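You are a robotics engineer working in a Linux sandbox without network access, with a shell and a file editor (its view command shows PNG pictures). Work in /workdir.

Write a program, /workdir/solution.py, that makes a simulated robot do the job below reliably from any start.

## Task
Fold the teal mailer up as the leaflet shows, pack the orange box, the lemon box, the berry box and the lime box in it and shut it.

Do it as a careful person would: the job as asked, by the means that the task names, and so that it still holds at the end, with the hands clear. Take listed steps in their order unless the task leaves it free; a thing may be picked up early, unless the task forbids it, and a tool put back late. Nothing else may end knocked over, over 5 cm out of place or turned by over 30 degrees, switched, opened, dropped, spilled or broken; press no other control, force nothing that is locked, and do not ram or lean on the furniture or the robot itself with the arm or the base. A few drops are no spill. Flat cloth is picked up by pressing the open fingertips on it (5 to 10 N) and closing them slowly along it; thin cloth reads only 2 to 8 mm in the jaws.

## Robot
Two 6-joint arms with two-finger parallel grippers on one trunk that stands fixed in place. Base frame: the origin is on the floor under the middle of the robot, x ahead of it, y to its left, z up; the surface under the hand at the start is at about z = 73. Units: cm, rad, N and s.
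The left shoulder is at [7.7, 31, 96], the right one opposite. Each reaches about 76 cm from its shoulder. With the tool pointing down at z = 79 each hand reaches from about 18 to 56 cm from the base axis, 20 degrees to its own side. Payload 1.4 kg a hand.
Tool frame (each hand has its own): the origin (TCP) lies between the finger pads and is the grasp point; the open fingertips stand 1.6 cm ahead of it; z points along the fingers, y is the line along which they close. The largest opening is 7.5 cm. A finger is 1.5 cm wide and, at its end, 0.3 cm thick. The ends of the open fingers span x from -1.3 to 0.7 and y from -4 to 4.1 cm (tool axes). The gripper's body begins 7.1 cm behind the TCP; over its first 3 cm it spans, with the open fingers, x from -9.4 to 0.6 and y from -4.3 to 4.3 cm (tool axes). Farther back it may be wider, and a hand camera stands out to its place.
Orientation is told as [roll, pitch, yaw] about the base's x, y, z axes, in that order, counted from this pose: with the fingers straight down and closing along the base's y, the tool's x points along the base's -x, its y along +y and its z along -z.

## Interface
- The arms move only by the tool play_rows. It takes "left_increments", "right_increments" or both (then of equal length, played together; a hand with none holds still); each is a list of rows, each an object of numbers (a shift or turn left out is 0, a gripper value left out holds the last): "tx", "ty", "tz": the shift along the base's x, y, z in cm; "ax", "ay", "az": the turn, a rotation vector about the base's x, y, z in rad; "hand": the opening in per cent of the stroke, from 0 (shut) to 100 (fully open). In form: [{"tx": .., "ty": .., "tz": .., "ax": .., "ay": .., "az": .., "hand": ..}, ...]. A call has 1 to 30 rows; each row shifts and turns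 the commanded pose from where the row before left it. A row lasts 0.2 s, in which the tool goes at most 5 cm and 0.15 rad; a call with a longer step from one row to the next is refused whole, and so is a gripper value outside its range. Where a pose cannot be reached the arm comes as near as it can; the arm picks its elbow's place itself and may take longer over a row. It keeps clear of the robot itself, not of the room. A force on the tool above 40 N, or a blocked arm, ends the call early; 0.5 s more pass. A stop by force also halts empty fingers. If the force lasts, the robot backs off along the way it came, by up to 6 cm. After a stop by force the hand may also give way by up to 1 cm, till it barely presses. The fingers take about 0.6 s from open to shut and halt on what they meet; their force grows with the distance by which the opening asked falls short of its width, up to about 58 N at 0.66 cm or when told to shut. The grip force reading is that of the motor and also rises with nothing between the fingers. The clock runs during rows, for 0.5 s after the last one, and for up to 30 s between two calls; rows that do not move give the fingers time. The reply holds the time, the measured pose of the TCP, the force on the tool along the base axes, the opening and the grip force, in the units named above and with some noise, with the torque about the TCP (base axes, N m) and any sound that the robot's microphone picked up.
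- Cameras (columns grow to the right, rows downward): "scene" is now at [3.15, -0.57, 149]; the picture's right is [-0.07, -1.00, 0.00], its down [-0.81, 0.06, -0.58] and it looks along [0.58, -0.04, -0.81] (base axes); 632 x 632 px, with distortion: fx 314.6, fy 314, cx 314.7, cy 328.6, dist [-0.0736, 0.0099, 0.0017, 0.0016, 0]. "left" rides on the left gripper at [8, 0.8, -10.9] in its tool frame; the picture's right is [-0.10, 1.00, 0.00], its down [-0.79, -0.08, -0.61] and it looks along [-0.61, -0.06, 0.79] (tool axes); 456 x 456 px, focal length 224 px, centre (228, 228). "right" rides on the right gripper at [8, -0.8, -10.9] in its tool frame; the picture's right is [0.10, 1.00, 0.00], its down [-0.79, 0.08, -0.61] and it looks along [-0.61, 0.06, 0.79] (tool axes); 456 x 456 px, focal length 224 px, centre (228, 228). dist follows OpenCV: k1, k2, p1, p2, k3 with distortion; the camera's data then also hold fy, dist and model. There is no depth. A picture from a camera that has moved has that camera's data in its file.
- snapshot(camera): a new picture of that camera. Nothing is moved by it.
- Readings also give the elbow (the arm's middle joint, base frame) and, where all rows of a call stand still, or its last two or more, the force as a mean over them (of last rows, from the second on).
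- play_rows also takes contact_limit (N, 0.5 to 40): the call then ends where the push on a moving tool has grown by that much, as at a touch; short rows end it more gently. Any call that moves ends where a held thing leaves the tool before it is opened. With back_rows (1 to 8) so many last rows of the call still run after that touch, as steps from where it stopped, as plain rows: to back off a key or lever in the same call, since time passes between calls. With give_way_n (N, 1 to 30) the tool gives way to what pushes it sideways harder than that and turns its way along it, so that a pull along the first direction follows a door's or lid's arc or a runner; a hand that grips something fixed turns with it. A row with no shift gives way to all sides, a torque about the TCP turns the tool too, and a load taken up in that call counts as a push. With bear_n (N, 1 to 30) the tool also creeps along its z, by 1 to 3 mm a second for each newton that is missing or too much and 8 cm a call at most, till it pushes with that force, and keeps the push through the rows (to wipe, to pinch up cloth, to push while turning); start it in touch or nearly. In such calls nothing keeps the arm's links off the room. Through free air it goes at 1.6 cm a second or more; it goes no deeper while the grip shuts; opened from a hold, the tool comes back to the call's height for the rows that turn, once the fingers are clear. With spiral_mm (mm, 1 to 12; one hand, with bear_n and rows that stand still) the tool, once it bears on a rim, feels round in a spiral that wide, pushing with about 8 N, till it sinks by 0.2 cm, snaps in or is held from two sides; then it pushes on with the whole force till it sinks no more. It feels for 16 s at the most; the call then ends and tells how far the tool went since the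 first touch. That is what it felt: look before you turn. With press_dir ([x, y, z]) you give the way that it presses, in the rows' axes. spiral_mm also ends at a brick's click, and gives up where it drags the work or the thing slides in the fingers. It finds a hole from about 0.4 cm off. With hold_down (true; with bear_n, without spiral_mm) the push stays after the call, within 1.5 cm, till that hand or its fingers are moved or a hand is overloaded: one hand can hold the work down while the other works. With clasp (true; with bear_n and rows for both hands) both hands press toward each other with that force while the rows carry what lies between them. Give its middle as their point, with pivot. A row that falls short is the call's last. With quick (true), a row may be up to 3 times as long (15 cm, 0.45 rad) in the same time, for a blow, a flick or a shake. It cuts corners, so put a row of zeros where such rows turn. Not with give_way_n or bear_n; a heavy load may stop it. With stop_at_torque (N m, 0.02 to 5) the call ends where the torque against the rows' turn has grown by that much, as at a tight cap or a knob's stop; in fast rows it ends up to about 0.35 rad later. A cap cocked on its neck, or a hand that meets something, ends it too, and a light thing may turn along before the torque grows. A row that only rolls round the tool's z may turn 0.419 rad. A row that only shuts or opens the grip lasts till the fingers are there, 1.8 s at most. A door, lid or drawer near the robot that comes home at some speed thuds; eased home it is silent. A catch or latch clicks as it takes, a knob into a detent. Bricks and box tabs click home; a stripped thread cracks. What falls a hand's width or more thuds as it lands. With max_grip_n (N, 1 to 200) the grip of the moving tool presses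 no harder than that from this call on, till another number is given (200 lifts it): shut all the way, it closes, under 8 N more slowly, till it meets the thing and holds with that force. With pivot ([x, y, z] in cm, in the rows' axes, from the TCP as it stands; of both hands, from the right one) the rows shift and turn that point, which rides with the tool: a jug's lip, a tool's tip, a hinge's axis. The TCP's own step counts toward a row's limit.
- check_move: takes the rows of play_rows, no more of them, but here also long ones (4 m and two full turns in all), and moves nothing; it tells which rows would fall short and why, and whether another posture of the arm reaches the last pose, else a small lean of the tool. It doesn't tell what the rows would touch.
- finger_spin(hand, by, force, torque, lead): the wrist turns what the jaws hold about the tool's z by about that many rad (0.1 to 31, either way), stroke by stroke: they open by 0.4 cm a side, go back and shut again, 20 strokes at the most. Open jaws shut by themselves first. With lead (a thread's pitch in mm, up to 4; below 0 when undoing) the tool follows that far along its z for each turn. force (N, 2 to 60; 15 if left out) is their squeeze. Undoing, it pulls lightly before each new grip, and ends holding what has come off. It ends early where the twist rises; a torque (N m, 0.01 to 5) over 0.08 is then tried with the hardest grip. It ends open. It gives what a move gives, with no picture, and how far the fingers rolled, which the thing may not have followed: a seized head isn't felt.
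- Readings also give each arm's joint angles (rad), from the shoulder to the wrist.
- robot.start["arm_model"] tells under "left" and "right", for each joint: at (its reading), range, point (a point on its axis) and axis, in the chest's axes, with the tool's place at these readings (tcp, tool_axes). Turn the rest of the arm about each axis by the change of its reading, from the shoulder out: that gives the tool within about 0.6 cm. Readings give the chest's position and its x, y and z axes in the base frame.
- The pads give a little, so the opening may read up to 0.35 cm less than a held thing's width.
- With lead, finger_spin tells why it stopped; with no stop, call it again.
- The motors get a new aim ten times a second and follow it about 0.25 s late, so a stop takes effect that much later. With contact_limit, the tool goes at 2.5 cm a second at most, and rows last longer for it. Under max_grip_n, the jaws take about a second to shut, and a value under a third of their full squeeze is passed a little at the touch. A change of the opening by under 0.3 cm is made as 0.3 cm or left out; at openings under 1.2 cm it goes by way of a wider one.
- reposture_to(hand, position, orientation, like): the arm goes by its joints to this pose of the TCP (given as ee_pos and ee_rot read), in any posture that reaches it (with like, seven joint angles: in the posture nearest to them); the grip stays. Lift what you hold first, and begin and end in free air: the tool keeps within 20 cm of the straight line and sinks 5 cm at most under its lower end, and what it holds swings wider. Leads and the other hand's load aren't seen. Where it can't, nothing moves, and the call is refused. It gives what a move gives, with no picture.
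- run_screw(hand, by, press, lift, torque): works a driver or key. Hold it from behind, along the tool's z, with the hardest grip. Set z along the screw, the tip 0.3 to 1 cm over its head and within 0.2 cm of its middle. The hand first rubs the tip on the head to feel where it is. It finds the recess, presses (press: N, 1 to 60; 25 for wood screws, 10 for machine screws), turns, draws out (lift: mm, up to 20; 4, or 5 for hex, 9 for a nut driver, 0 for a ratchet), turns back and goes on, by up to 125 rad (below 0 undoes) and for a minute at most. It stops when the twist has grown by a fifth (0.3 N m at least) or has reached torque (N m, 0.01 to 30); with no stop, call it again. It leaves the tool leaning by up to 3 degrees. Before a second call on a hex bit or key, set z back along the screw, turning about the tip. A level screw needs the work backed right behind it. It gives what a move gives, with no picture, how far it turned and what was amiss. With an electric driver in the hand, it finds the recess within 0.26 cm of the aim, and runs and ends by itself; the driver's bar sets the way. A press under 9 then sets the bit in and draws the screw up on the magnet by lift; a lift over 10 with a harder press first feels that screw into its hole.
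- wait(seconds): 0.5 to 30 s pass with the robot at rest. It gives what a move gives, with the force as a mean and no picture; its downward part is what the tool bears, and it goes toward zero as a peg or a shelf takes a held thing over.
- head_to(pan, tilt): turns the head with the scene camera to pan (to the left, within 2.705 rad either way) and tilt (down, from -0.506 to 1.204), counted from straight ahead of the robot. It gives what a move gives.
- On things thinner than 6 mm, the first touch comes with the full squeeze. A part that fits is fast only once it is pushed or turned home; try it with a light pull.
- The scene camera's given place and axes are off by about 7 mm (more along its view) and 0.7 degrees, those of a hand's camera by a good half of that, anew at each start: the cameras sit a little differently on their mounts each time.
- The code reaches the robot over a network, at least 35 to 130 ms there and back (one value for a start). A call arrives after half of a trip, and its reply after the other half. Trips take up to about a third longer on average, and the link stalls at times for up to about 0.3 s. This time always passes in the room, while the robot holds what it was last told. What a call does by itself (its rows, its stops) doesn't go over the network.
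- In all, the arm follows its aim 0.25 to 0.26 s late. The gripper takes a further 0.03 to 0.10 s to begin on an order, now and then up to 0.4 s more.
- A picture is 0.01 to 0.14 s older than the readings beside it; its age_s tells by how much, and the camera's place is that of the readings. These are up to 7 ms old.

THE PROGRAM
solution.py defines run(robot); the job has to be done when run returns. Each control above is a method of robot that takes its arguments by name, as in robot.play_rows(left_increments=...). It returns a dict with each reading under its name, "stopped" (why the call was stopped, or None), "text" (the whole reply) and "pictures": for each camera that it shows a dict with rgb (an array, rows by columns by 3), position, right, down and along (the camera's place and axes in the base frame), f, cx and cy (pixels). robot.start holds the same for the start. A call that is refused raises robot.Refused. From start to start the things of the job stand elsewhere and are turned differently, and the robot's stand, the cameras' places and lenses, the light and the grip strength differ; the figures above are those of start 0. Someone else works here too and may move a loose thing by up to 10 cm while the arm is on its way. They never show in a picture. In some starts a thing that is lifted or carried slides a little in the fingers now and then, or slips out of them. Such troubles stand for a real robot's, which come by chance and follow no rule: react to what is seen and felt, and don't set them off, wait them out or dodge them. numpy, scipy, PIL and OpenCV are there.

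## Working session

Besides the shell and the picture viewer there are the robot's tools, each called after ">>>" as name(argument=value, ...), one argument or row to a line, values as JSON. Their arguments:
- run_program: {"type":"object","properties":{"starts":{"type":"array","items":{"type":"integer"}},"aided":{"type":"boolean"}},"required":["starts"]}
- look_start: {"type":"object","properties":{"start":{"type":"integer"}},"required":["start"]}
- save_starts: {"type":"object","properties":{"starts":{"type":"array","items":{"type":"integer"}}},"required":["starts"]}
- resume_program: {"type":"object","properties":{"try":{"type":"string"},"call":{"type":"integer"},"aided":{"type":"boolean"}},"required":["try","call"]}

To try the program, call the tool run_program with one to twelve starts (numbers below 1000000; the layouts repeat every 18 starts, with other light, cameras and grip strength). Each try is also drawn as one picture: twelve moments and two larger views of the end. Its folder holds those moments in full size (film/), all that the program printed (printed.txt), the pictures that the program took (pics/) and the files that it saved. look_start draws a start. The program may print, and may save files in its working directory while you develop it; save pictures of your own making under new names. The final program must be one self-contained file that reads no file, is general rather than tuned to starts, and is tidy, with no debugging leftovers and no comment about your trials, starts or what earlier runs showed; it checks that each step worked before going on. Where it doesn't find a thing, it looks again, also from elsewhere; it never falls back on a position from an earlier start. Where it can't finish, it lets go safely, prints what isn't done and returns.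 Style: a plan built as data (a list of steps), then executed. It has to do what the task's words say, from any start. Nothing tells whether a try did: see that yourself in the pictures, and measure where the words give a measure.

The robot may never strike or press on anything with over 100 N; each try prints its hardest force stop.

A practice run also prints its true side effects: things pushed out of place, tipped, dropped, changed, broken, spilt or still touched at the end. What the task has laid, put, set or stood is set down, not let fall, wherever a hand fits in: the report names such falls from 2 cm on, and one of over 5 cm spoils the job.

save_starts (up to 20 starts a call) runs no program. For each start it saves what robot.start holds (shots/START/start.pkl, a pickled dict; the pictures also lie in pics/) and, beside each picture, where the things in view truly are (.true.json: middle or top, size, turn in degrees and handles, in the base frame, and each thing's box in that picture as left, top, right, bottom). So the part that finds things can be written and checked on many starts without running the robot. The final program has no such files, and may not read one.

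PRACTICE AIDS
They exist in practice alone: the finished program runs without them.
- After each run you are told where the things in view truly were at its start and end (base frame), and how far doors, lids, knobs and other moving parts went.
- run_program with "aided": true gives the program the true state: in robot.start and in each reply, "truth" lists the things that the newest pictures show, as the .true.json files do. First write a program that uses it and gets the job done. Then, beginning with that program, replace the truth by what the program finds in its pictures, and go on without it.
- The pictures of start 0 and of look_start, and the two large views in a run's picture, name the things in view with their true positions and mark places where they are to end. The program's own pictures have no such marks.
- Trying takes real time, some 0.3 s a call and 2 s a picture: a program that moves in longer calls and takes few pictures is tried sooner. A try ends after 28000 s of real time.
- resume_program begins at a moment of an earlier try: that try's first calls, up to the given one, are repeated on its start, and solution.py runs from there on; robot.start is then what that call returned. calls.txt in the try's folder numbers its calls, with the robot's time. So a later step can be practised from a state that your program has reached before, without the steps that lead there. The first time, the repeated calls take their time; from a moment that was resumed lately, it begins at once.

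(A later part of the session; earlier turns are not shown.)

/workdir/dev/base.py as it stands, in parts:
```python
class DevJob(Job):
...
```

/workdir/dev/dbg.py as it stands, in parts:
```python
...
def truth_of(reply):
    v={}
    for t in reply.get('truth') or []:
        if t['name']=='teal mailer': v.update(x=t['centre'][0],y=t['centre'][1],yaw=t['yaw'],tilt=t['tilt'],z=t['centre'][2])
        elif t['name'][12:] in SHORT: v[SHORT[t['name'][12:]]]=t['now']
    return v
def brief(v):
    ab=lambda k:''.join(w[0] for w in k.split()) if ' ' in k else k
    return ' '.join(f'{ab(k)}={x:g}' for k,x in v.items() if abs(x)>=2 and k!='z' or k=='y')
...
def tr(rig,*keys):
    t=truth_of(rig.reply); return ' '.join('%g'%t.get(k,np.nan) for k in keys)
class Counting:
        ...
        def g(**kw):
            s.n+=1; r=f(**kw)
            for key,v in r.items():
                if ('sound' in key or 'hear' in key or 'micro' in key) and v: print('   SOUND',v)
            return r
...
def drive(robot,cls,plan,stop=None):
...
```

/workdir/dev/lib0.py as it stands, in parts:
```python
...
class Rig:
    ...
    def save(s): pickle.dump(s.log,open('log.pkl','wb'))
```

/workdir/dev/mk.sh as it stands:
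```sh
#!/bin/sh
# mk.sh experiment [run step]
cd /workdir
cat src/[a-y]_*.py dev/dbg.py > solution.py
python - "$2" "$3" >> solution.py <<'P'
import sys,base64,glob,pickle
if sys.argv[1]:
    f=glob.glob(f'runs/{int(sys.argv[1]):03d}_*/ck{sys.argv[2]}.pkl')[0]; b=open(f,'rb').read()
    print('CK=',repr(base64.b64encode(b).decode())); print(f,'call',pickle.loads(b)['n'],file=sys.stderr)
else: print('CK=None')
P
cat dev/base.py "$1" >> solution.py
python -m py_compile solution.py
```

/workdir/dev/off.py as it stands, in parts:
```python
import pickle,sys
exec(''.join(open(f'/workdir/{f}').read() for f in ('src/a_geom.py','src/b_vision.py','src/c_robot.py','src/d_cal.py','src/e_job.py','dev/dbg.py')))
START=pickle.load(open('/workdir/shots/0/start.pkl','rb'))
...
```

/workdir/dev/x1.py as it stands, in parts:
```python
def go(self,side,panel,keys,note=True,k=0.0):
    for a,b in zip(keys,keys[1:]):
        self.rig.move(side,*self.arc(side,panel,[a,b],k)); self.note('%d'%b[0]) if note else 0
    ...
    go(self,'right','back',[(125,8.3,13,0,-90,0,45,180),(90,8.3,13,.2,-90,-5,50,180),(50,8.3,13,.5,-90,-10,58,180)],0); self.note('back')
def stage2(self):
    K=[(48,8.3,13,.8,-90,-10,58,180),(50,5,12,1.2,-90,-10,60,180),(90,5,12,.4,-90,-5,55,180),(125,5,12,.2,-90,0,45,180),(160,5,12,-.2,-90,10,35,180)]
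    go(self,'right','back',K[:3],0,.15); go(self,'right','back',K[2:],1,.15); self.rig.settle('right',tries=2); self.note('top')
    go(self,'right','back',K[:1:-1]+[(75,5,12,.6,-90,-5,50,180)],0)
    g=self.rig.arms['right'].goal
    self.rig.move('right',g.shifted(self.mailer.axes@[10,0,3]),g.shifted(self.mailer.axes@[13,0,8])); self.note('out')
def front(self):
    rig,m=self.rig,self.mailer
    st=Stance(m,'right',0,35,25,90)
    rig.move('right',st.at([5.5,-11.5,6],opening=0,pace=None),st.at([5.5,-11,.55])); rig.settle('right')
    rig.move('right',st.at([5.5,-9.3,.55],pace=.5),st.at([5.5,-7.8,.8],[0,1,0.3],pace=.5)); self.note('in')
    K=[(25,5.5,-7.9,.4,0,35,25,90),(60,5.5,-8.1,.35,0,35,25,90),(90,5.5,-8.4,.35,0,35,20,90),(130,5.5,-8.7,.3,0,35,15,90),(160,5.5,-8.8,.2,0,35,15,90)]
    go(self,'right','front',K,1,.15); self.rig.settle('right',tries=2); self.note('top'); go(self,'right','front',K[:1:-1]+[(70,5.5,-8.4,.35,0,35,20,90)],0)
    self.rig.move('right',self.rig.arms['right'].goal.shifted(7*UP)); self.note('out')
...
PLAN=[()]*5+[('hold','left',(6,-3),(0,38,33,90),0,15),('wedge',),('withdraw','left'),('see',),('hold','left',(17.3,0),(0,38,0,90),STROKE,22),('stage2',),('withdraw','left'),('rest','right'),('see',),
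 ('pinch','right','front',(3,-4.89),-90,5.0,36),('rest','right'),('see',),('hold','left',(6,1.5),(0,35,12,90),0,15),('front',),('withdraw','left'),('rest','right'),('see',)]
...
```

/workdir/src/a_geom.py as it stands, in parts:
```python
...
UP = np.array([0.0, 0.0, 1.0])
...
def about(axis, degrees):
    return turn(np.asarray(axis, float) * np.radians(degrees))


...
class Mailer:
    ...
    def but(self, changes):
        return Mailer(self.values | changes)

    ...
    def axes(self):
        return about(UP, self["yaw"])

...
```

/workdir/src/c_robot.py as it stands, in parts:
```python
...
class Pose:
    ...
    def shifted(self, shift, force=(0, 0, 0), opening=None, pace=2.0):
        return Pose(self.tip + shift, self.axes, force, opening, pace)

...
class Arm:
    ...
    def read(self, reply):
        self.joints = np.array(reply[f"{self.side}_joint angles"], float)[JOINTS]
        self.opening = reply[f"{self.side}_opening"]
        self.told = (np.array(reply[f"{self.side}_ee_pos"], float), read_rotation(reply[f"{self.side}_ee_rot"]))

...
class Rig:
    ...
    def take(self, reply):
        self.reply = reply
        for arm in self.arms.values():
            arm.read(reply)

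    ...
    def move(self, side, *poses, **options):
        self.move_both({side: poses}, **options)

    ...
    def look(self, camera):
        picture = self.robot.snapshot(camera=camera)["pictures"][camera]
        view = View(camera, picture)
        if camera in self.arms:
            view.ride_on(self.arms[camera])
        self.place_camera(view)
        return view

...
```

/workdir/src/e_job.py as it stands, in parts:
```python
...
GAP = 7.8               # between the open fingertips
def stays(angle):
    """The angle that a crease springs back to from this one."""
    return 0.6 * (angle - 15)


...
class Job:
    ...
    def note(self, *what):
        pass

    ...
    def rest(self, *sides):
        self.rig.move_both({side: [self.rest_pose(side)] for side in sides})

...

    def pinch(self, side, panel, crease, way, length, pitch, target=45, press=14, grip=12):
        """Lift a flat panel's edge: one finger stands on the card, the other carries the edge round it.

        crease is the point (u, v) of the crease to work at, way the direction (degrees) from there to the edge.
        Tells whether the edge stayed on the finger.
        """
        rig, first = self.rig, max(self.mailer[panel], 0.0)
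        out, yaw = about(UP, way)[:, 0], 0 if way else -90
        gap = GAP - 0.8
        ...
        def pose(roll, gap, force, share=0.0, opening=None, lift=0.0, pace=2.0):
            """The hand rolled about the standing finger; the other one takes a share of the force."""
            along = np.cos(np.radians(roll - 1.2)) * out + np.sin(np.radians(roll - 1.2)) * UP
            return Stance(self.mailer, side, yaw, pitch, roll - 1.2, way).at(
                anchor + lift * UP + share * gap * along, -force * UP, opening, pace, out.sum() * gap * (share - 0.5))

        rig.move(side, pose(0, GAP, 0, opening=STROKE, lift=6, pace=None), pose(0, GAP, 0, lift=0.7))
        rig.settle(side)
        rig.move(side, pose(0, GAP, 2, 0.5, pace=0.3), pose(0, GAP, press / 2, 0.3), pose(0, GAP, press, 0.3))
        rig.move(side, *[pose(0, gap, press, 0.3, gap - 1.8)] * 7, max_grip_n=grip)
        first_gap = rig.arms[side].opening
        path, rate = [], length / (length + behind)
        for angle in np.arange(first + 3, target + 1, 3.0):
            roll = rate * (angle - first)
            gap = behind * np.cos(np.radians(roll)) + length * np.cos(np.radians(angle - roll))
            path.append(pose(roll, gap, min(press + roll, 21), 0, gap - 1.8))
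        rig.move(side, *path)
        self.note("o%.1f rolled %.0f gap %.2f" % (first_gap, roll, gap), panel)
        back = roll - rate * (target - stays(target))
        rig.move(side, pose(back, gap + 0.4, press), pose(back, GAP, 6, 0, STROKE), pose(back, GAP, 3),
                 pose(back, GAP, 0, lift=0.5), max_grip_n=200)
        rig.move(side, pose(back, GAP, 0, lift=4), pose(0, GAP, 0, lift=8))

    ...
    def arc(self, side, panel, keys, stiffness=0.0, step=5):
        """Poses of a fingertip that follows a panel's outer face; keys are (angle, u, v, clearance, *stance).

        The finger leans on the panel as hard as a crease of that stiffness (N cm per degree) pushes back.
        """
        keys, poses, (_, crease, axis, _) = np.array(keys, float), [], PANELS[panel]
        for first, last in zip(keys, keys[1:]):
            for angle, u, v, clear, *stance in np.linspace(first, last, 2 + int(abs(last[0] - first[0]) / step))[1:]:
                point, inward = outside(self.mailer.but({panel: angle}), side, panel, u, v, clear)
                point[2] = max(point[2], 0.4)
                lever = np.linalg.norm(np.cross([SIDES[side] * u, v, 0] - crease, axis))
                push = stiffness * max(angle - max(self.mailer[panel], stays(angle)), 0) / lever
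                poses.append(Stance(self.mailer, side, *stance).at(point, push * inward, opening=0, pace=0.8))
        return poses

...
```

```bash
cd /workdir && ls runs/033_start5/film runs/033_start5/pics | tr '\n' ' '; sed -n '72,86p' runs/033_start5/calls.txt | tr '\n' ';'; cat runs/022_start5/printed.txt | cut -c1-120 | tail -22
```

```text
runs/033_start5/film: 00_108s.png 01_115s.png 02_122s.png 03_137s.png 04_140s.png 05_156s.png 06_164s.png 07_181s.png 08_187s.png 09_209s.png 10_221s.png 11_221s.png  runs/033_start5/pics: 077_scene.json 077_scene.png 097_scene.json 097_scene.png 115_scene.json 115_scene.png 126_scene.json 126_scene.png 148_scene.json 148_scene.png 72 143.6 s play_rows;73 145.3 s play_rows;74 147.8 s play_rows;75 150.0 s play_rows;76 152.2 s play_rows;77 152.9 s play_rows;78 153.7 s play_rows;79 155.9 s play_rows;80 158.2 s play_rows;81 159.6 s play_rows;82 162.0 s play_rows;83 164.2 s play_rows;84 166.1 s play_rows;85 169.1 s play_rows;86 169.2 s snapshot;[12 call 85 t168] pinch right front (3, -4.89) -90 5.0 36 168 40 0.5 9
   down  R(3.0 -4.5 0.3|0.5 -0.5 -0.2 o6.5 g0 F2 -3 8) 60
   pressed  R(3.0 -4.5 0.2|0.5 -0.5 -0.2 o6.5 g0 F1 -3 10) 60
   squeezed 6.78  R(3.1 -4.4 0.2|0.5 -0.5 -0.2 o6.5 g0 F1 -2 11) 60
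   rolled 12 for 78 gap 6.25  R(3.0 -4.1 0.9|0.4 -0.5 -0.1 o5.8 g0 F2 -3 10) 77.6
   rolled 25 for 96 gap 5.50  R(3.1 -3.5 1.4|0.5 -0.5 -0.1 o5.2 g0 F1 -4 10) 94.1
   rolled 37 for 114 gap 4.56  R(3.1 -2.9 1.5|0.6 -0.7 -0.2 o4.0 g0 F1 -2 8) 112.4
   rolled 40 for 132 gap 3.19  R(3.1 -2.5 1.3|0.6 -0.9 -0.1 o2.9 g0 F1 -0 9) 125.3
   rolled 40 for 150 gap 2.29  R(3.2 -2.3 0.9|0.6 -1.0 -0.1 o2.0 g1 F1 -5 9) 137.6
   rolled 40 for 168 gap 1.13  R(3.1 -2.5 0.9|0.6 -1.7 0.2 o1.0 g3 F1 -6 10) 145.7
   let go  R(2.3 -2.7 8.8|-0.3 0.2 0.4 o4.3 g0 F-2 3 -0) 79.3
[13 call 100 t193] rest right
[14 call 101 t195] see
   see x=39.4 y=1 yaw=-87 z=73.1 front=79.3
[15 call 102 t195] seesaw
   saw 10  L(-2.5 -6.0 4.3|0.0 -0.0 0.0 o0.0 g36 F-1 -1 -1) x=39.1 yaw=-86 z=73.1 front=75
   saw 20  L(-2.5 -6.6 4.1|0.0 -0.1 0.0 o0.0 g36 F0 0 -0) x=39 y=1 yaw=-86 z=73.1 front=68.4
   saw 30  L(-2.6 -7.4 3.6|-0.0 -0.2 -0.1 o0.0 g35 F-0 -0 2) x=38.5 y=1 yaw=-86 z=73.1 front=64.1
   saw 45  L(-2.5 -8.0 3.0|-0.0 -0.1 -0.0 o0.0 g36 F-0 -0 1) x=38 y=1.1 yaw=-84 z=73.1 front=57.6
   saw 60  L(-2.6 -8.5 2.1|-0.0 0.0 -0.0 o0.0 g36 F0 1 2) x=37.3 y=1.1 yaw=-83 z=73.1 front=54.1
   end  L(-2.4 -4.7 9.6|0.1 -0.0 0.1 o0.0 g36 F0 -1 -1) x=37.2 y=1.1 yaw=-83 z=73.1 front=62.1
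[16 call 114] end
```

```bash
cd /workdir && cat > dev/crop.py <<'E'
import sys
from PIL import Image
# crop.py x0 y0 x1 y1 scale cols files...
x0,y0,x1,y1=map(int,sys.argv[1:5]); sc=float(sys.argv[5]); cols=int(sys.argv[6]); fs=sys.argv[7:]
w,h=int((x1-x0)*sc),int((y1-y0)*sc)
out=Image.new('RGB',(w*cols,h*((len(fs)+cols-1)//cols)))
for i,f in enumerate(fs): out.paste(Image.open(f).convert('RGB').crop((x0,y0,x1,y1)).resize((w,h),Image.BICUBIC),(i%cols*w,i//cols*h))
out.save('/tmp/g.png')
E
python -c "
from PIL import Image; print(Image.open('/workdir/runs/033_start5/film/05_156s.png').size)"; python dev/crop.py 220 290 440 470 2 2 runs/033_start5/film/05_156s.png runs/033_start5/film/06_164s.png
```

```text
(640, 400)
```

View /tmp/g.png

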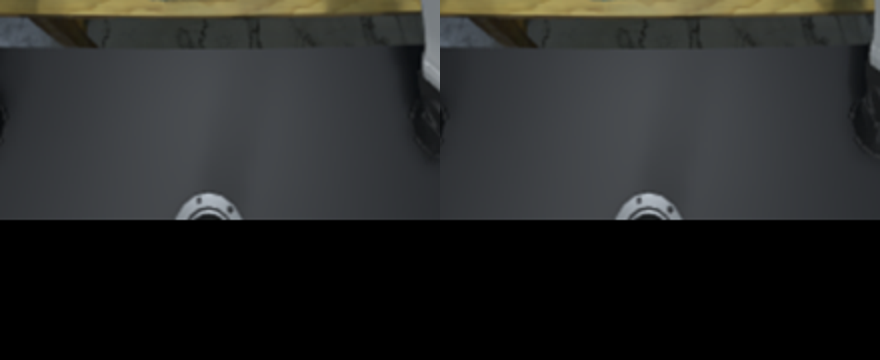

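```bash
cd /workdir && python dev/crop.py 240 170 400 300 2.6 2 runs/033_start5/film/05_156s.png runs/033_start5/film/06_164s.png
```

```text
(no output)
```

View /tmp/g.png

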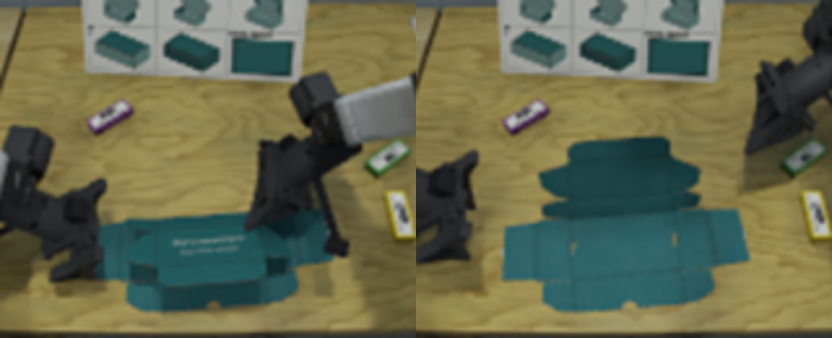

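```bash
cd /workdir && python - <<'E'
s=open('dev/x1.py').read()
a=s.index('def stage2'); b=s.index('def front')
s=s[:a]+'''def peek(self,tag):
    self.rig.look('left'); t=truth_of(self.rig.reply); self.rig.look('scene'); t.update(truth_of(self.rig.reply)); print(tag,'t%.0f'%self.rig.reply['time_s'],brief(t))
def stage2(self):
    K=[(48,8.3,13,.8,-90,-10,58,180),(50,5,12,1.2,-90,-10,60,180),(90,5,12,.4,-90,-5,55,180),(125,5,12,.2,-90,0,45,180),(160,5,12,-.2,-90,10,35,180)]
    go(self,'right','back',K,0,.15); peek(self,'top')
    R=[K[4],K[3],(105,5,12,.4,-90,-5,50,180),(90,5,12,.4,-90,-5,55,180),(75,5,12,.6,-90,-5,55,180),(60,5,12,.6,-90,-5,55,180)]
    for a,b in zip(R,R[1:]): go(self,'right','back',[a,b],0); peek(self,b[0])
    self.rig.take(self.rig.robot.wait(seconds=5)); peek(self,'waited')
    g=self.rig.arms['right'].goal
    self.rig.move('right',g.shifted(self.mailer.axes@[10,0,3]),g.shifted(self.mailer.axes@[13,0,8])); peek(self,'out')
'''+s[b:s.index('PLAN=')]+'''PLAN=[()]*10+[('stage2',)]
def run(robot): drive(robot,DevJob,PLAN)
'''
open('dev/x2.py','w').write(s)
E
sh dev/mk.sh dev/x2.py 33 10
```

```text
runs/033_start5/ck10.pkl call 72
```

>>> resume_program(
  try="033_start5",
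  call=72,
  aided=true,
)

```text
start 5: the program ran to its end; ended at 167 s after 24 calls; force stops 0; side effects: sampler left inner is still touched; picture: runs/034_start5/film.png
truly, at the start (base frame, cm): teal mailer middle [37.2, 0.6, 73.1], turned -57.0 degrees; orange box middle [46.4, 32.7, 73.9], turned 145.0 degrees; teal mailer inside top [37.6, 0.8, 73.2], turned -57.0 degrees; lemon box middle [54.5, -17.8, 73.9], turned -93.0 degrees; berry box middle [61.9, 18.7, 73.9], turned -51.0 degrees; lime box middle [52.3, -29.8, 73.9], turned 125.0 degrees; teal mailer left outer wall middle [31.4, 9.7, 73.1], turned to -0.0 degrees (shut 90.0, open 0.0); teal mailer left wall top middle [29.9, 12.0, 73.1], turned to -0.0 degrees (shut 90.0, open 0.0); teal mailer left inner wall middle [28.5, 14.3, 73.1], turned to -0.0 degrees (shut 90.0, open 0.0); teal mailer left back ear middle [37.9, 13.1, 73.1], turned to 0.0 degrees (shut 90.0, open 0.0); teal mailer left front ear middle [25.7, 5.3, 73.1], turned to -0.0 degrees (shut 90.0, open 0.0); teal mailer back wall middle [43.5, 4.6, 73.1], turned to -0.0 degrees (shut 90.0, open 0.0); teal mailer front wall middle [31.0, -3.3, 73.1], turned to 0.0 degrees (shut 90.0, open 0.0); teal mailer left lid wing middle [44.7, 16.4, 73.1], turned to 0.0 degrees (shut 90.0, open 0.0); flask cup middle [47.5, -60.0, 89.6], turned -90.0 degrees; teal mailer lid middle [49.6, 8.5, 73.1], turned to -0.0 degrees (shut 90.0, open 0.0)
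truly, at the end (base frame, cm): teal mailer middle [37.6, 0.9, 73.1], turned -86.0 degrees; orange box middle [46.4, 32.7, 73.9], turned 145.0 degrees; teal mailer inside top [38.0, 0.9, 73.2], turned -86.0 degrees; lemon box middle [41.5, -29.3, 73.9], turned -180.0 degrees; berry box middle [61.9, 18.7, 73.9], turned -51.0 degrees; lime box middle [52.3, -29.8, 73.9], turned 125.0 degrees; teal mailer left inner wall middle [36.4, 17.0, 73.1], turned to 0.6 degrees (shut 90.0, open 0.0); teal mailer left wall top middle [36.6, 14.4, 73.1], turned to -0.7 degrees (shut 90.0, open 0.0); teal mailer right lid wing middle [44.8, -7.8, 82.9], turned to 19.5 degrees (shut 90.0, open 0.0); teal mailer lid middle [44.7, 1.4, 82.6], turned to 1.3 degrees (shut 90.0, open 0.0); teal mailer right back ear middle [43.9, -8.8, 75.4], turned to -1.3 degrees (shut 90.0, open 0.0); teal mailer left outer wall middle [36.8, 11.7, 73.1], turned to -0.0 degrees (shut 90.0, open 0.0); teal mailer back wall middle [43.1, 1.3, 75.5], turned to 76.5 degrees (shut 90.0, open 0.0); teal mailer left back ear middle [42.3, 11.4, 75.4], turned to -1.3 degrees (shut 90.0, open 0.0); teal mailer left front ear middle [29.7, 10.5, 73.2], turned to 0.2 degrees (shut 90.0, open 0.0); teal mailer tuck flap middle [46.2, 1.5, 89.4], turned to 0.5 degrees (shut 90.0, open 0.0)
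truly, parts that move: teal mailer left outer wall turns from 90 (shut) to 0 (open) degrees: -0 at the start, -0.3 to 0.1 on the way, -0 at the end; teal mailer left wall top turns from 90 (shut) to 0 (open) degrees: -0 at the start, -0.7 to 0.3 on the way, -0.7 at the end; teal mailer left inner wall turns from 90 (shut) to 0 (open) degrees: -0 at the start, -0.1 to 0.6 on the way, 0.6 at the end; teal mailer left back ear turns from 90 (shut) to 0 (open) degrees: 0 at the start, -8.2 to 0 on the way, -1.3 at the end; teal mailer left front ear turns from 90 (shut) to 0 (open) degrees: -0 at the start, -0 to 0.2 on the way, 0.2 at the end; teal mailer back wall turns from 90 (shut) to 0 (open) degrees: -0 at the start, -0.1 to 145.9 on the way, 76.5 at the end; teal mailer front wall turns from 90 (shut) to 0 (open) degrees: 0 at the start, 0 to 0.4 on the way, 0.4 at the end; teal mailer left lid wing turns from 90 (shut) to 0 (open) degrees: 0 at the start, 0 to 0.2 on the way, 0.2 at the end
[10 c72] stage2
top t152 x=37.6 y=0.9 yaw=-86 rw=19.5 lid=10.7 rbe=-7.5 back=145.8 lbe=-7.4
125 t155 x=37.6 y=0.9 yaw=-86 rw=19.5 lid=3.3 back=123.2
105 t156 x=37.6 y=0.9 yaw=-86 rw=19.5 lid=2.6 back=105.4
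90 t158 x=37.6 y=0.9 yaw=-86 rw=19.5 lid=2 back=92.6
75 t159 x=37.6 y=0.9 yaw=-86 rw=19.5 back=78.2
60 t161 x=37.6 y=0.9 yaw=-86 rw=19.5 back=76.5
waited t167 x=37.6 y=0.9 yaw=-86 rw=19.5 back=76.5
TROUBLE the right hand cannot reach [ 48.3 -16.8  87. ] None
```

```bash
cd /workdir && python - <<'E'
s=open('dev/x2.py').read()
a=s.index('def stage2'); b=s.index('def front')
s=s[:a]+'''def stage2(self):
    K=[(48,8.3,13,.8,-90,-10,58,180),(50,5,12,1.2,-90,-10,60,180),(90,5,12,.4,-90,-5,55,180),(125,5,12,.2,-90,0,45,180),(160,5,12,-.2,-90,10,35,180)]
    R=[K[4],K[3],K[2],(62,5,12,.6,-90,-5,55,180)]
    go(self,'right','back',K,0,.15); peek(self,'top'); self.rig.take(self.rig.robot.wait(seconds=25)); peek(self,'held')
    go(self,'right','back',R,0); peek(self,'free')
    go(self,'right','back',R[::-1],0,.15); peek(self,'top');  go(self,'right','back',R,0); peek(self,'free')
    for top in (170,180):
        R=[(top,5,11,-.2,-90,10,35,180)]+R[-3:]
        go(self,'right','back',R[::-1],0,.25); peek(self,'top'); self.note('');  go(self,'right','back',R,0); peek(self,'free')
'''+s[b:]
open('dev/x2.py','w').write(s)
s=open('src/e_job.py').read()
s=s.replace("point[2] = max(point[2], 0.4)","point[2] = max(point[2], 0.4)")
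E
sh dev/mk.sh dev/x2.py 33 10
```

```text
runs/033_start5/ck10.pkl call 72
```

>>> resume_program(
  try="033_start5",
  call=72,
  aided=true,
)

```text
start 5: the program ran to its end; ended at 225 s after 44 calls; force stops 0; side effects: sampler left inner is still touched; picture: runs/035_start5/film.png
truly, at the start (base frame, cm): teal mailer middle [37.2, 0.6, 73.1], turned -57.0 degrees; orange box middle [46.4, 32.7, 73.9], turned 145.0 degrees; teal mailer inside top [37.6, 0.8, 73.2], turned -57.0 degrees; lemon box middle [54.5, -17.8, 73.9], turned -93.0 degrees; berry box middle [61.9, 18.7, 73.9], turned -51.0 degrees; lime box middle [52.3, -29.8, 73.9], turned 125.0 degrees; teal mailer left outer wall middle [31.4, 9.7, 73.1], turned to -0.0 degrees (shut 90.0, open 0.0); teal mailer left wall top middle [29.9, 12.0, 73.1], turned to -0.0 degrees (shut 90.0, open 0.0); teal mailer left inner wall middle [28.5, 14.3, 73.1], turned to -0.0 degrees (shut 90.0, open 0.0); teal mailer left back ear middle [37.9, 13.1, 73.1], turned to 0.0 degrees (shut 90.0, open 0.0); teal mailer left front ear middle [25.7, 5.3, 73.1], turned to -0.0 degrees (shut 90.0, open 0.0); teal mailer back wall middle [43.5, 4.6, 73.1], turned to -0.0 degrees (shut 90.0, open 0.0); teal mailer front wall middle [31.0, -3.3, 73.1], turned to 0.0 degrees (shut 90.0, open 0.0); teal mailer left lid wing middle [44.7, 16.4, 73.1], turned to 0.0 degrees (shut 90.0, open 0.0); flask cup middle [47.5, -60.0, 89.6], turned -90.0 degrees; teal mailer lid middle [49.6, 8.5, 73.1], turned to -0.0 degrees (shut 90.0, open 0.0)
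truly, at the end (base frame, cm): teal mailer middle [37.6, 0.9, 73.1], turned -86.0 degrees; orange box middle [46.4, 32.7, 73.9], turned 145.0 degrees; teal mailer inside top [38.0, 0.9, 73.2], turned -86.0 degrees; lemon box middle [41.5, -29.3, 73.9], turned -180.0 degrees; berry box middle [61.9, 18.7, 73.9], turned -51.0 degrees; lime box middle [52.3, -29.8, 73.9], turned 125.0 degrees; teal mailer left inner wall middle [36.4, 17.0, 73.1], turned to 0.6 degrees (shut 90.0, open 0.0); teal mailer left wall top middle [36.6, 14.4, 73.1], turned to -0.6 degrees (shut 90.0, open 0.0); teal mailer right back ear middle [43.5, -8.8, 75.4], turned to -10.4 degrees (shut 90.0, open 0.0); teal mailer left outer wall middle [36.8, 11.6, 73.1], turned to -0.0 degrees (shut 90.0, open 0.0); teal mailer right lid wing middle [40.6, -8.2, 82.5], turned to 14.1 degrees (shut 90.0, open 0.0); teal mailer back wall middle [42.4, 1.2, 75.6], turned to 93.4 degrees (shut 90.0, open 0.0); teal mailer lid middle [40.4, 1.1, 82.5], turned to 18.6 degrees (shut 90.0, open 0.0); teal mailer left back ear middle [42.0, 11.3, 75.4], turned to -10.4 degrees (shut 90.0, open 0.0); teal mailer left front ear middle [29.7, 10.5, 73.1], turned to 0.2 degrees (shut 90.0, open 0.0); teal mailer right outer wall middle [38.4, -9.9, 73.1], turned to 0.0 degrees (shut 90.0, open 0.0)
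truly, parts that move: teal mailer left outer wall turns from 90 (shut) to 0 (open) degrees: -0 at the start, -0.3 to -0 on the way, -0 at the end; teal mailer left wall top turns from 90 (shut) to 0 (open) degrees: -0 at the start, -0.6 to -0 on the way, -0.6 at the end; teal mailer left inner wall turns from 90 (shut) to 0 (open) degrees: -0 at the start, -0.1 to 0.6 on the way, 0.6 at the end; teal mailer left back ear turns from 90 (shut) to 0 (open) degrees: 0 at the start, -17.3 to 0 on the way, -10.4 at the end; teal mailer left front ear turns from 90 (shut) to 0 (open) degrees: -0 at the start, -0 to 0.2 on the way, 0.2 at the end; teal mailer back wall turns from 90 (shut) to 0 (open) degrees: -0 at the start, -0 to 152.8 on the way, 93.4 at the end; teal mailer front wall turns from 90 (shut) to 0 (open) degrees: 0 at the start, 0 to 0 on the way, 0 at the end; teal mailer left lid wing turns from 90 (shut) to 0 (open) degrees: 0 at the start, 0 to 0.1 on the way, 0.1 at the end
[10 c72] stage2
top t152 x=37.6 y=0.9 yaw=-86 rw=19.5 lid=10.7 rbe=-7.5 back=145.8 lbe=-7.4
held t178 x=37.6 y=0.9 yaw=-86 rw=19.5 lid=7.8 rbe=-17.3 back=148.2 lbe=-17.3
free t184 x=37.6 y=0.9 yaw=-86 rw=19.5 rbe=-6.1 back=88.5 lbe=-6.1
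top t191 x=37.6 y=0.9 yaw=-86 rw=19.5 lid=11.3 rbe=-12.7 back=147.5 lbe=-12.7
free t197 x=37.6 y=0.9 yaw=-86 rw=19.5 rbe=-6.1 back=88.5 lbe=-6.1
top t204 x=37.6 y=0.9 yaw=-86 rw=14.7 rbe=-19.6 lid=37.4 back=151.3
     R(4.8 -1.1 2.1|-0.3 -0.5 1.1 o0.0 g39 F5 -3 13) x=37.6 y=0.9 yaw=-86 rw=14.7 rbe=-19.6 lid=37.4 back=151.3
free t210 x=37.6 y=0.9 yaw=-86 rbe=-8.1 rw=14.4 back=91.9 lid=16.5 lbe=-8.1
top t217 x=37.6 y=0.9 yaw=-86 rw=8.3 rbe=-24.1 lid=38.8 back=152.6
     R(5.1 -1.7 1.9|0.1 -1.0 1.4 o0.0 g39 F7 -3 12) x=37.6 y=0.9 yaw=-86 rw=8.3 rbe=-24.1 lid=38.8 back=152.6
free t225 x=37.6 y=0.9 yaw=-86 rbe=-10.4 rw=14.1 back=93.4 lid=18.6 lbe=-10.4
[11 call 116] end
```

```bash
cd /workdir && python - <<'E'
s=open('src/e_job.py').read()
s=s.replace("press=14, grip=12):","press=14, grip=12, share0=0.3):").replace("press / 2, 0.3), pose(0, GAP, press, 0.3))","press / 2, share0), pose(0, GAP, press, share0))").replace("pose(0, gap, press, 0.3, gap - 1.8)","pose(0, gap, press, share0, gap - 1.8)")
s=s.replace("        first_gap = rig.arms[side].opening\n","        first_gap = rig.arms[side].opening\n        self.tilt = rig.arms[side].pose.axes[:, 1] @ UP * (rig.arms[side].pose.axes[:, 1] @ self.mailer.axes @ out) * 7\n")
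s=s.replace("back = roll - rate * (target - stays(target))","back = max(roll - rate * (target - stays(target)), 0)")
open('src/e_job.py','w').write(s)
E
cat > dev/x2.py <<'E'
def grid(self):
    self.note=lambda tag,panel: setattr(self,'res',tag[:4]+' '+tr(self.rig,panel))
    for side in ('right','left'):
      for pitch in (36,20):
        for sh,press in ((.3,14),(.5,14),(.7,14)):
            out=''
            for k in range(2):
                self.pinch(side,'front',(3,-4.89),-90,5.0,pitch,13,press,12,sh); out+=' | %s dz%.2f'%(self.res,self.tilt)
                t=truth_of(self.rig.reply); g=self.gauge
                if 'x' in t: p=about(UP,g[0])@(np.array([t['x'],t['y'],0])-g[1])+g[2]; self.mailer=self.mailer.but(dict(x=p[0],y=p[1],yaw=t['yaw']+g[0]))
            print(side,pitch,sh,press,out)
      self.rest(side)
    del self.note
DevJob.grid=grid
PLAN=[()]*3+[('grid',)]
def run(robot): drive(robot,DevJob,PLAN)
E
sh dev/mk.sh dev/x2.py 28 3
```

```text
runs/028_start5/ck3.pkl call 46
```

>>> resume_program(
  try="028_start5",
  call=46,
  aided=true,
)

```text
start 5: the program ran to its end; ended at 122 s after 21 calls; force stops 1, the hardest at 40 N; side effects: sampler is still touched; picture: runs/036_start5/film.png
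truly, at the start (base frame, cm): teal mailer middle [37.2, 0.6, 73.1], turned -57.0 degrees; orange box middle [46.4, 32.7, 73.9], turned 145.0 degrees; teal mailer inside top [37.6, 0.8, 73.2], turned -57.0 degrees; lemon box middle [54.5, -17.8, 73.9], turned -93.0 degrees; berry box middle [61.9, 18.7, 73.9], turned -51.0 degrees; lime box middle [52.3, -29.8, 73.9], turned 125.0 degrees; teal mailer left outer wall middle [31.4, 9.7, 73.1], turned to -0.0 degrees (shut 90.0, open 0.0); teal mailer left wall top middle [29.9, 12.0, 73.1], turned to -0.0 degrees (shut 90.0, open 0.0); teal mailer left inner wall middle [28.5, 14.3, 73.1], turned to -0.0 degrees (shut 90.0, open 0.0); teal mailer left back ear middle [37.9, 13.1, 73.1], turned to 0.0 degrees (shut 90.0, open 0.0); teal mailer left front ear middle [25.7, 5.3, 73.1], turned to -0.0 degrees (shut 90.0, open 0.0); teal mailer back wall middle [43.5, 4.6, 73.1], turned to -0.0 degrees (shut 90.0, open 0.0); teal mailer front wall middle [31.0, -3.3, 73.1], turned to 0.0 degrees (shut 90.0, open 0.0); teal mailer left lid wing middle [44.7, 16.4, 73.1], turned to 0.0 degrees (shut 90.0, open 0.0); flask cup middle [47.5, -60.0, 89.6], turned -90.0 degrees; teal mailer lid middle [49.6, 8.5, 73.1], turned to -0.0 degrees (shut 90.0, open 0.0)
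truly, at the end (base frame, cm): teal mailer middle [38.0, 0.8, 73.1], turned -87.0 degrees; orange box middle [46.4, 32.7, 73.9], turned 145.0 degrees; teal mailer inside top [38.4, 0.8, 73.2], turned -87.0 degrees; lemon box middle [41.5, -29.3, 73.9], turned -180.0 degrees; berry box middle [61.9, 18.7, 73.9], turned -51.0 degrees; teal mailer front wall middle [30.7, 0.4, 73.1], turned to 0.7 degrees (shut 90.0, open 0.0); teal mailer right front ear middle [31.3, -9.7, 73.1], turned to 0.4 degrees (shut 90.0, open 0.0); teal mailer right outer wall middle [38.6, -10.0, 73.1], turned to 0.3 degrees (shut 90.0, open 0.0); teal mailer right inner wall middle [38.9, -15.4, 73.2], turned to -0.0 degrees (shut 90.0, open 0.0); teal mailer left front ear middle [30.3, 10.6, 73.1], turned to 0.1 degrees (shut 90.0, open 0.0); teal mailer back wall middle [45.4, 1.2, 73.1], turned to 0.0 degrees (shut 90.0, open 0.0); teal mailer left outer wall middle [37.5, 11.6, 73.1], turned to 0.1 degrees (shut 90.0, open 0.0); teal mailer left wall top middle [37.3, 14.3, 73.1], turned to 0.3 degrees (shut 90.0, open 0.0); teal mailer left back ear middle [44.7, 11.3, 73.1], turned to 0.0 degrees (shut 90.0, open 0.0); teal mailer left inner wall middle [37.2, 17.0, 73.1], turned to 0.0 degrees (shut 90.0, open 0.0); teal mailer lid middle [52.7, 1.6, 73.1], turned to -0.0 degrees (shut 90.0, open 0.0)
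truly, parts that move: teal mailer left outer wall turns from 90 (shut) to 0 (open) degrees: -0 at the start, -0 to 0.2 on the way, 0.1 at the end; teal mailer left wall top turns from 90 (shut) to 0 (open) degrees: -0 at the start, -0 to 0.3 on the way, 0.3 at the end; teal mailer left inner wall turns from 90 (shut) to 0 (open) degrees: -0 at the start, -0 to -0 on the way, 0 at the end; teal mailer left back ear turns from 90 (shut) to 0 (open) degrees: 0 at the start, 0 to 0 on the way, 0 at the end; teal mailer left front ear turns from 90 (shut) to 0 (open) degrees: -0 at the start, -0 to 0.1 on the way, 0.1 at the end; teal mailer back wall turns from 90 (shut) to 0 (open) degrees: -0 at the start, -0 to -0 on the way, 0 at the end; teal mailer front wall turns from 90 (shut) to 0 (open) degrees: 0 at the start, 0 to 11.7 on the way, 0.7 at the end; teal mailer left lid wing turns from 90 (shut) to 0 (open) degrees: 0 at the start, 0 to 0 on the way, 0 at the end
[3 c46] grid
right 36 0.3 14  | o6.4 11.7 dz-0.01 | o6.4 0.2 dz0.05
TROUBLE a move was cut short: stopped in row 3 (right hand): the force on the tool passed its limit at 40 N (the readings are from after the stop); the commanded pose is now the measured one stopped in row 3 (right hand): the force on the tool passed its limit at 40 N (the readings are from after the stop); the commanded pose is now the measured one
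```

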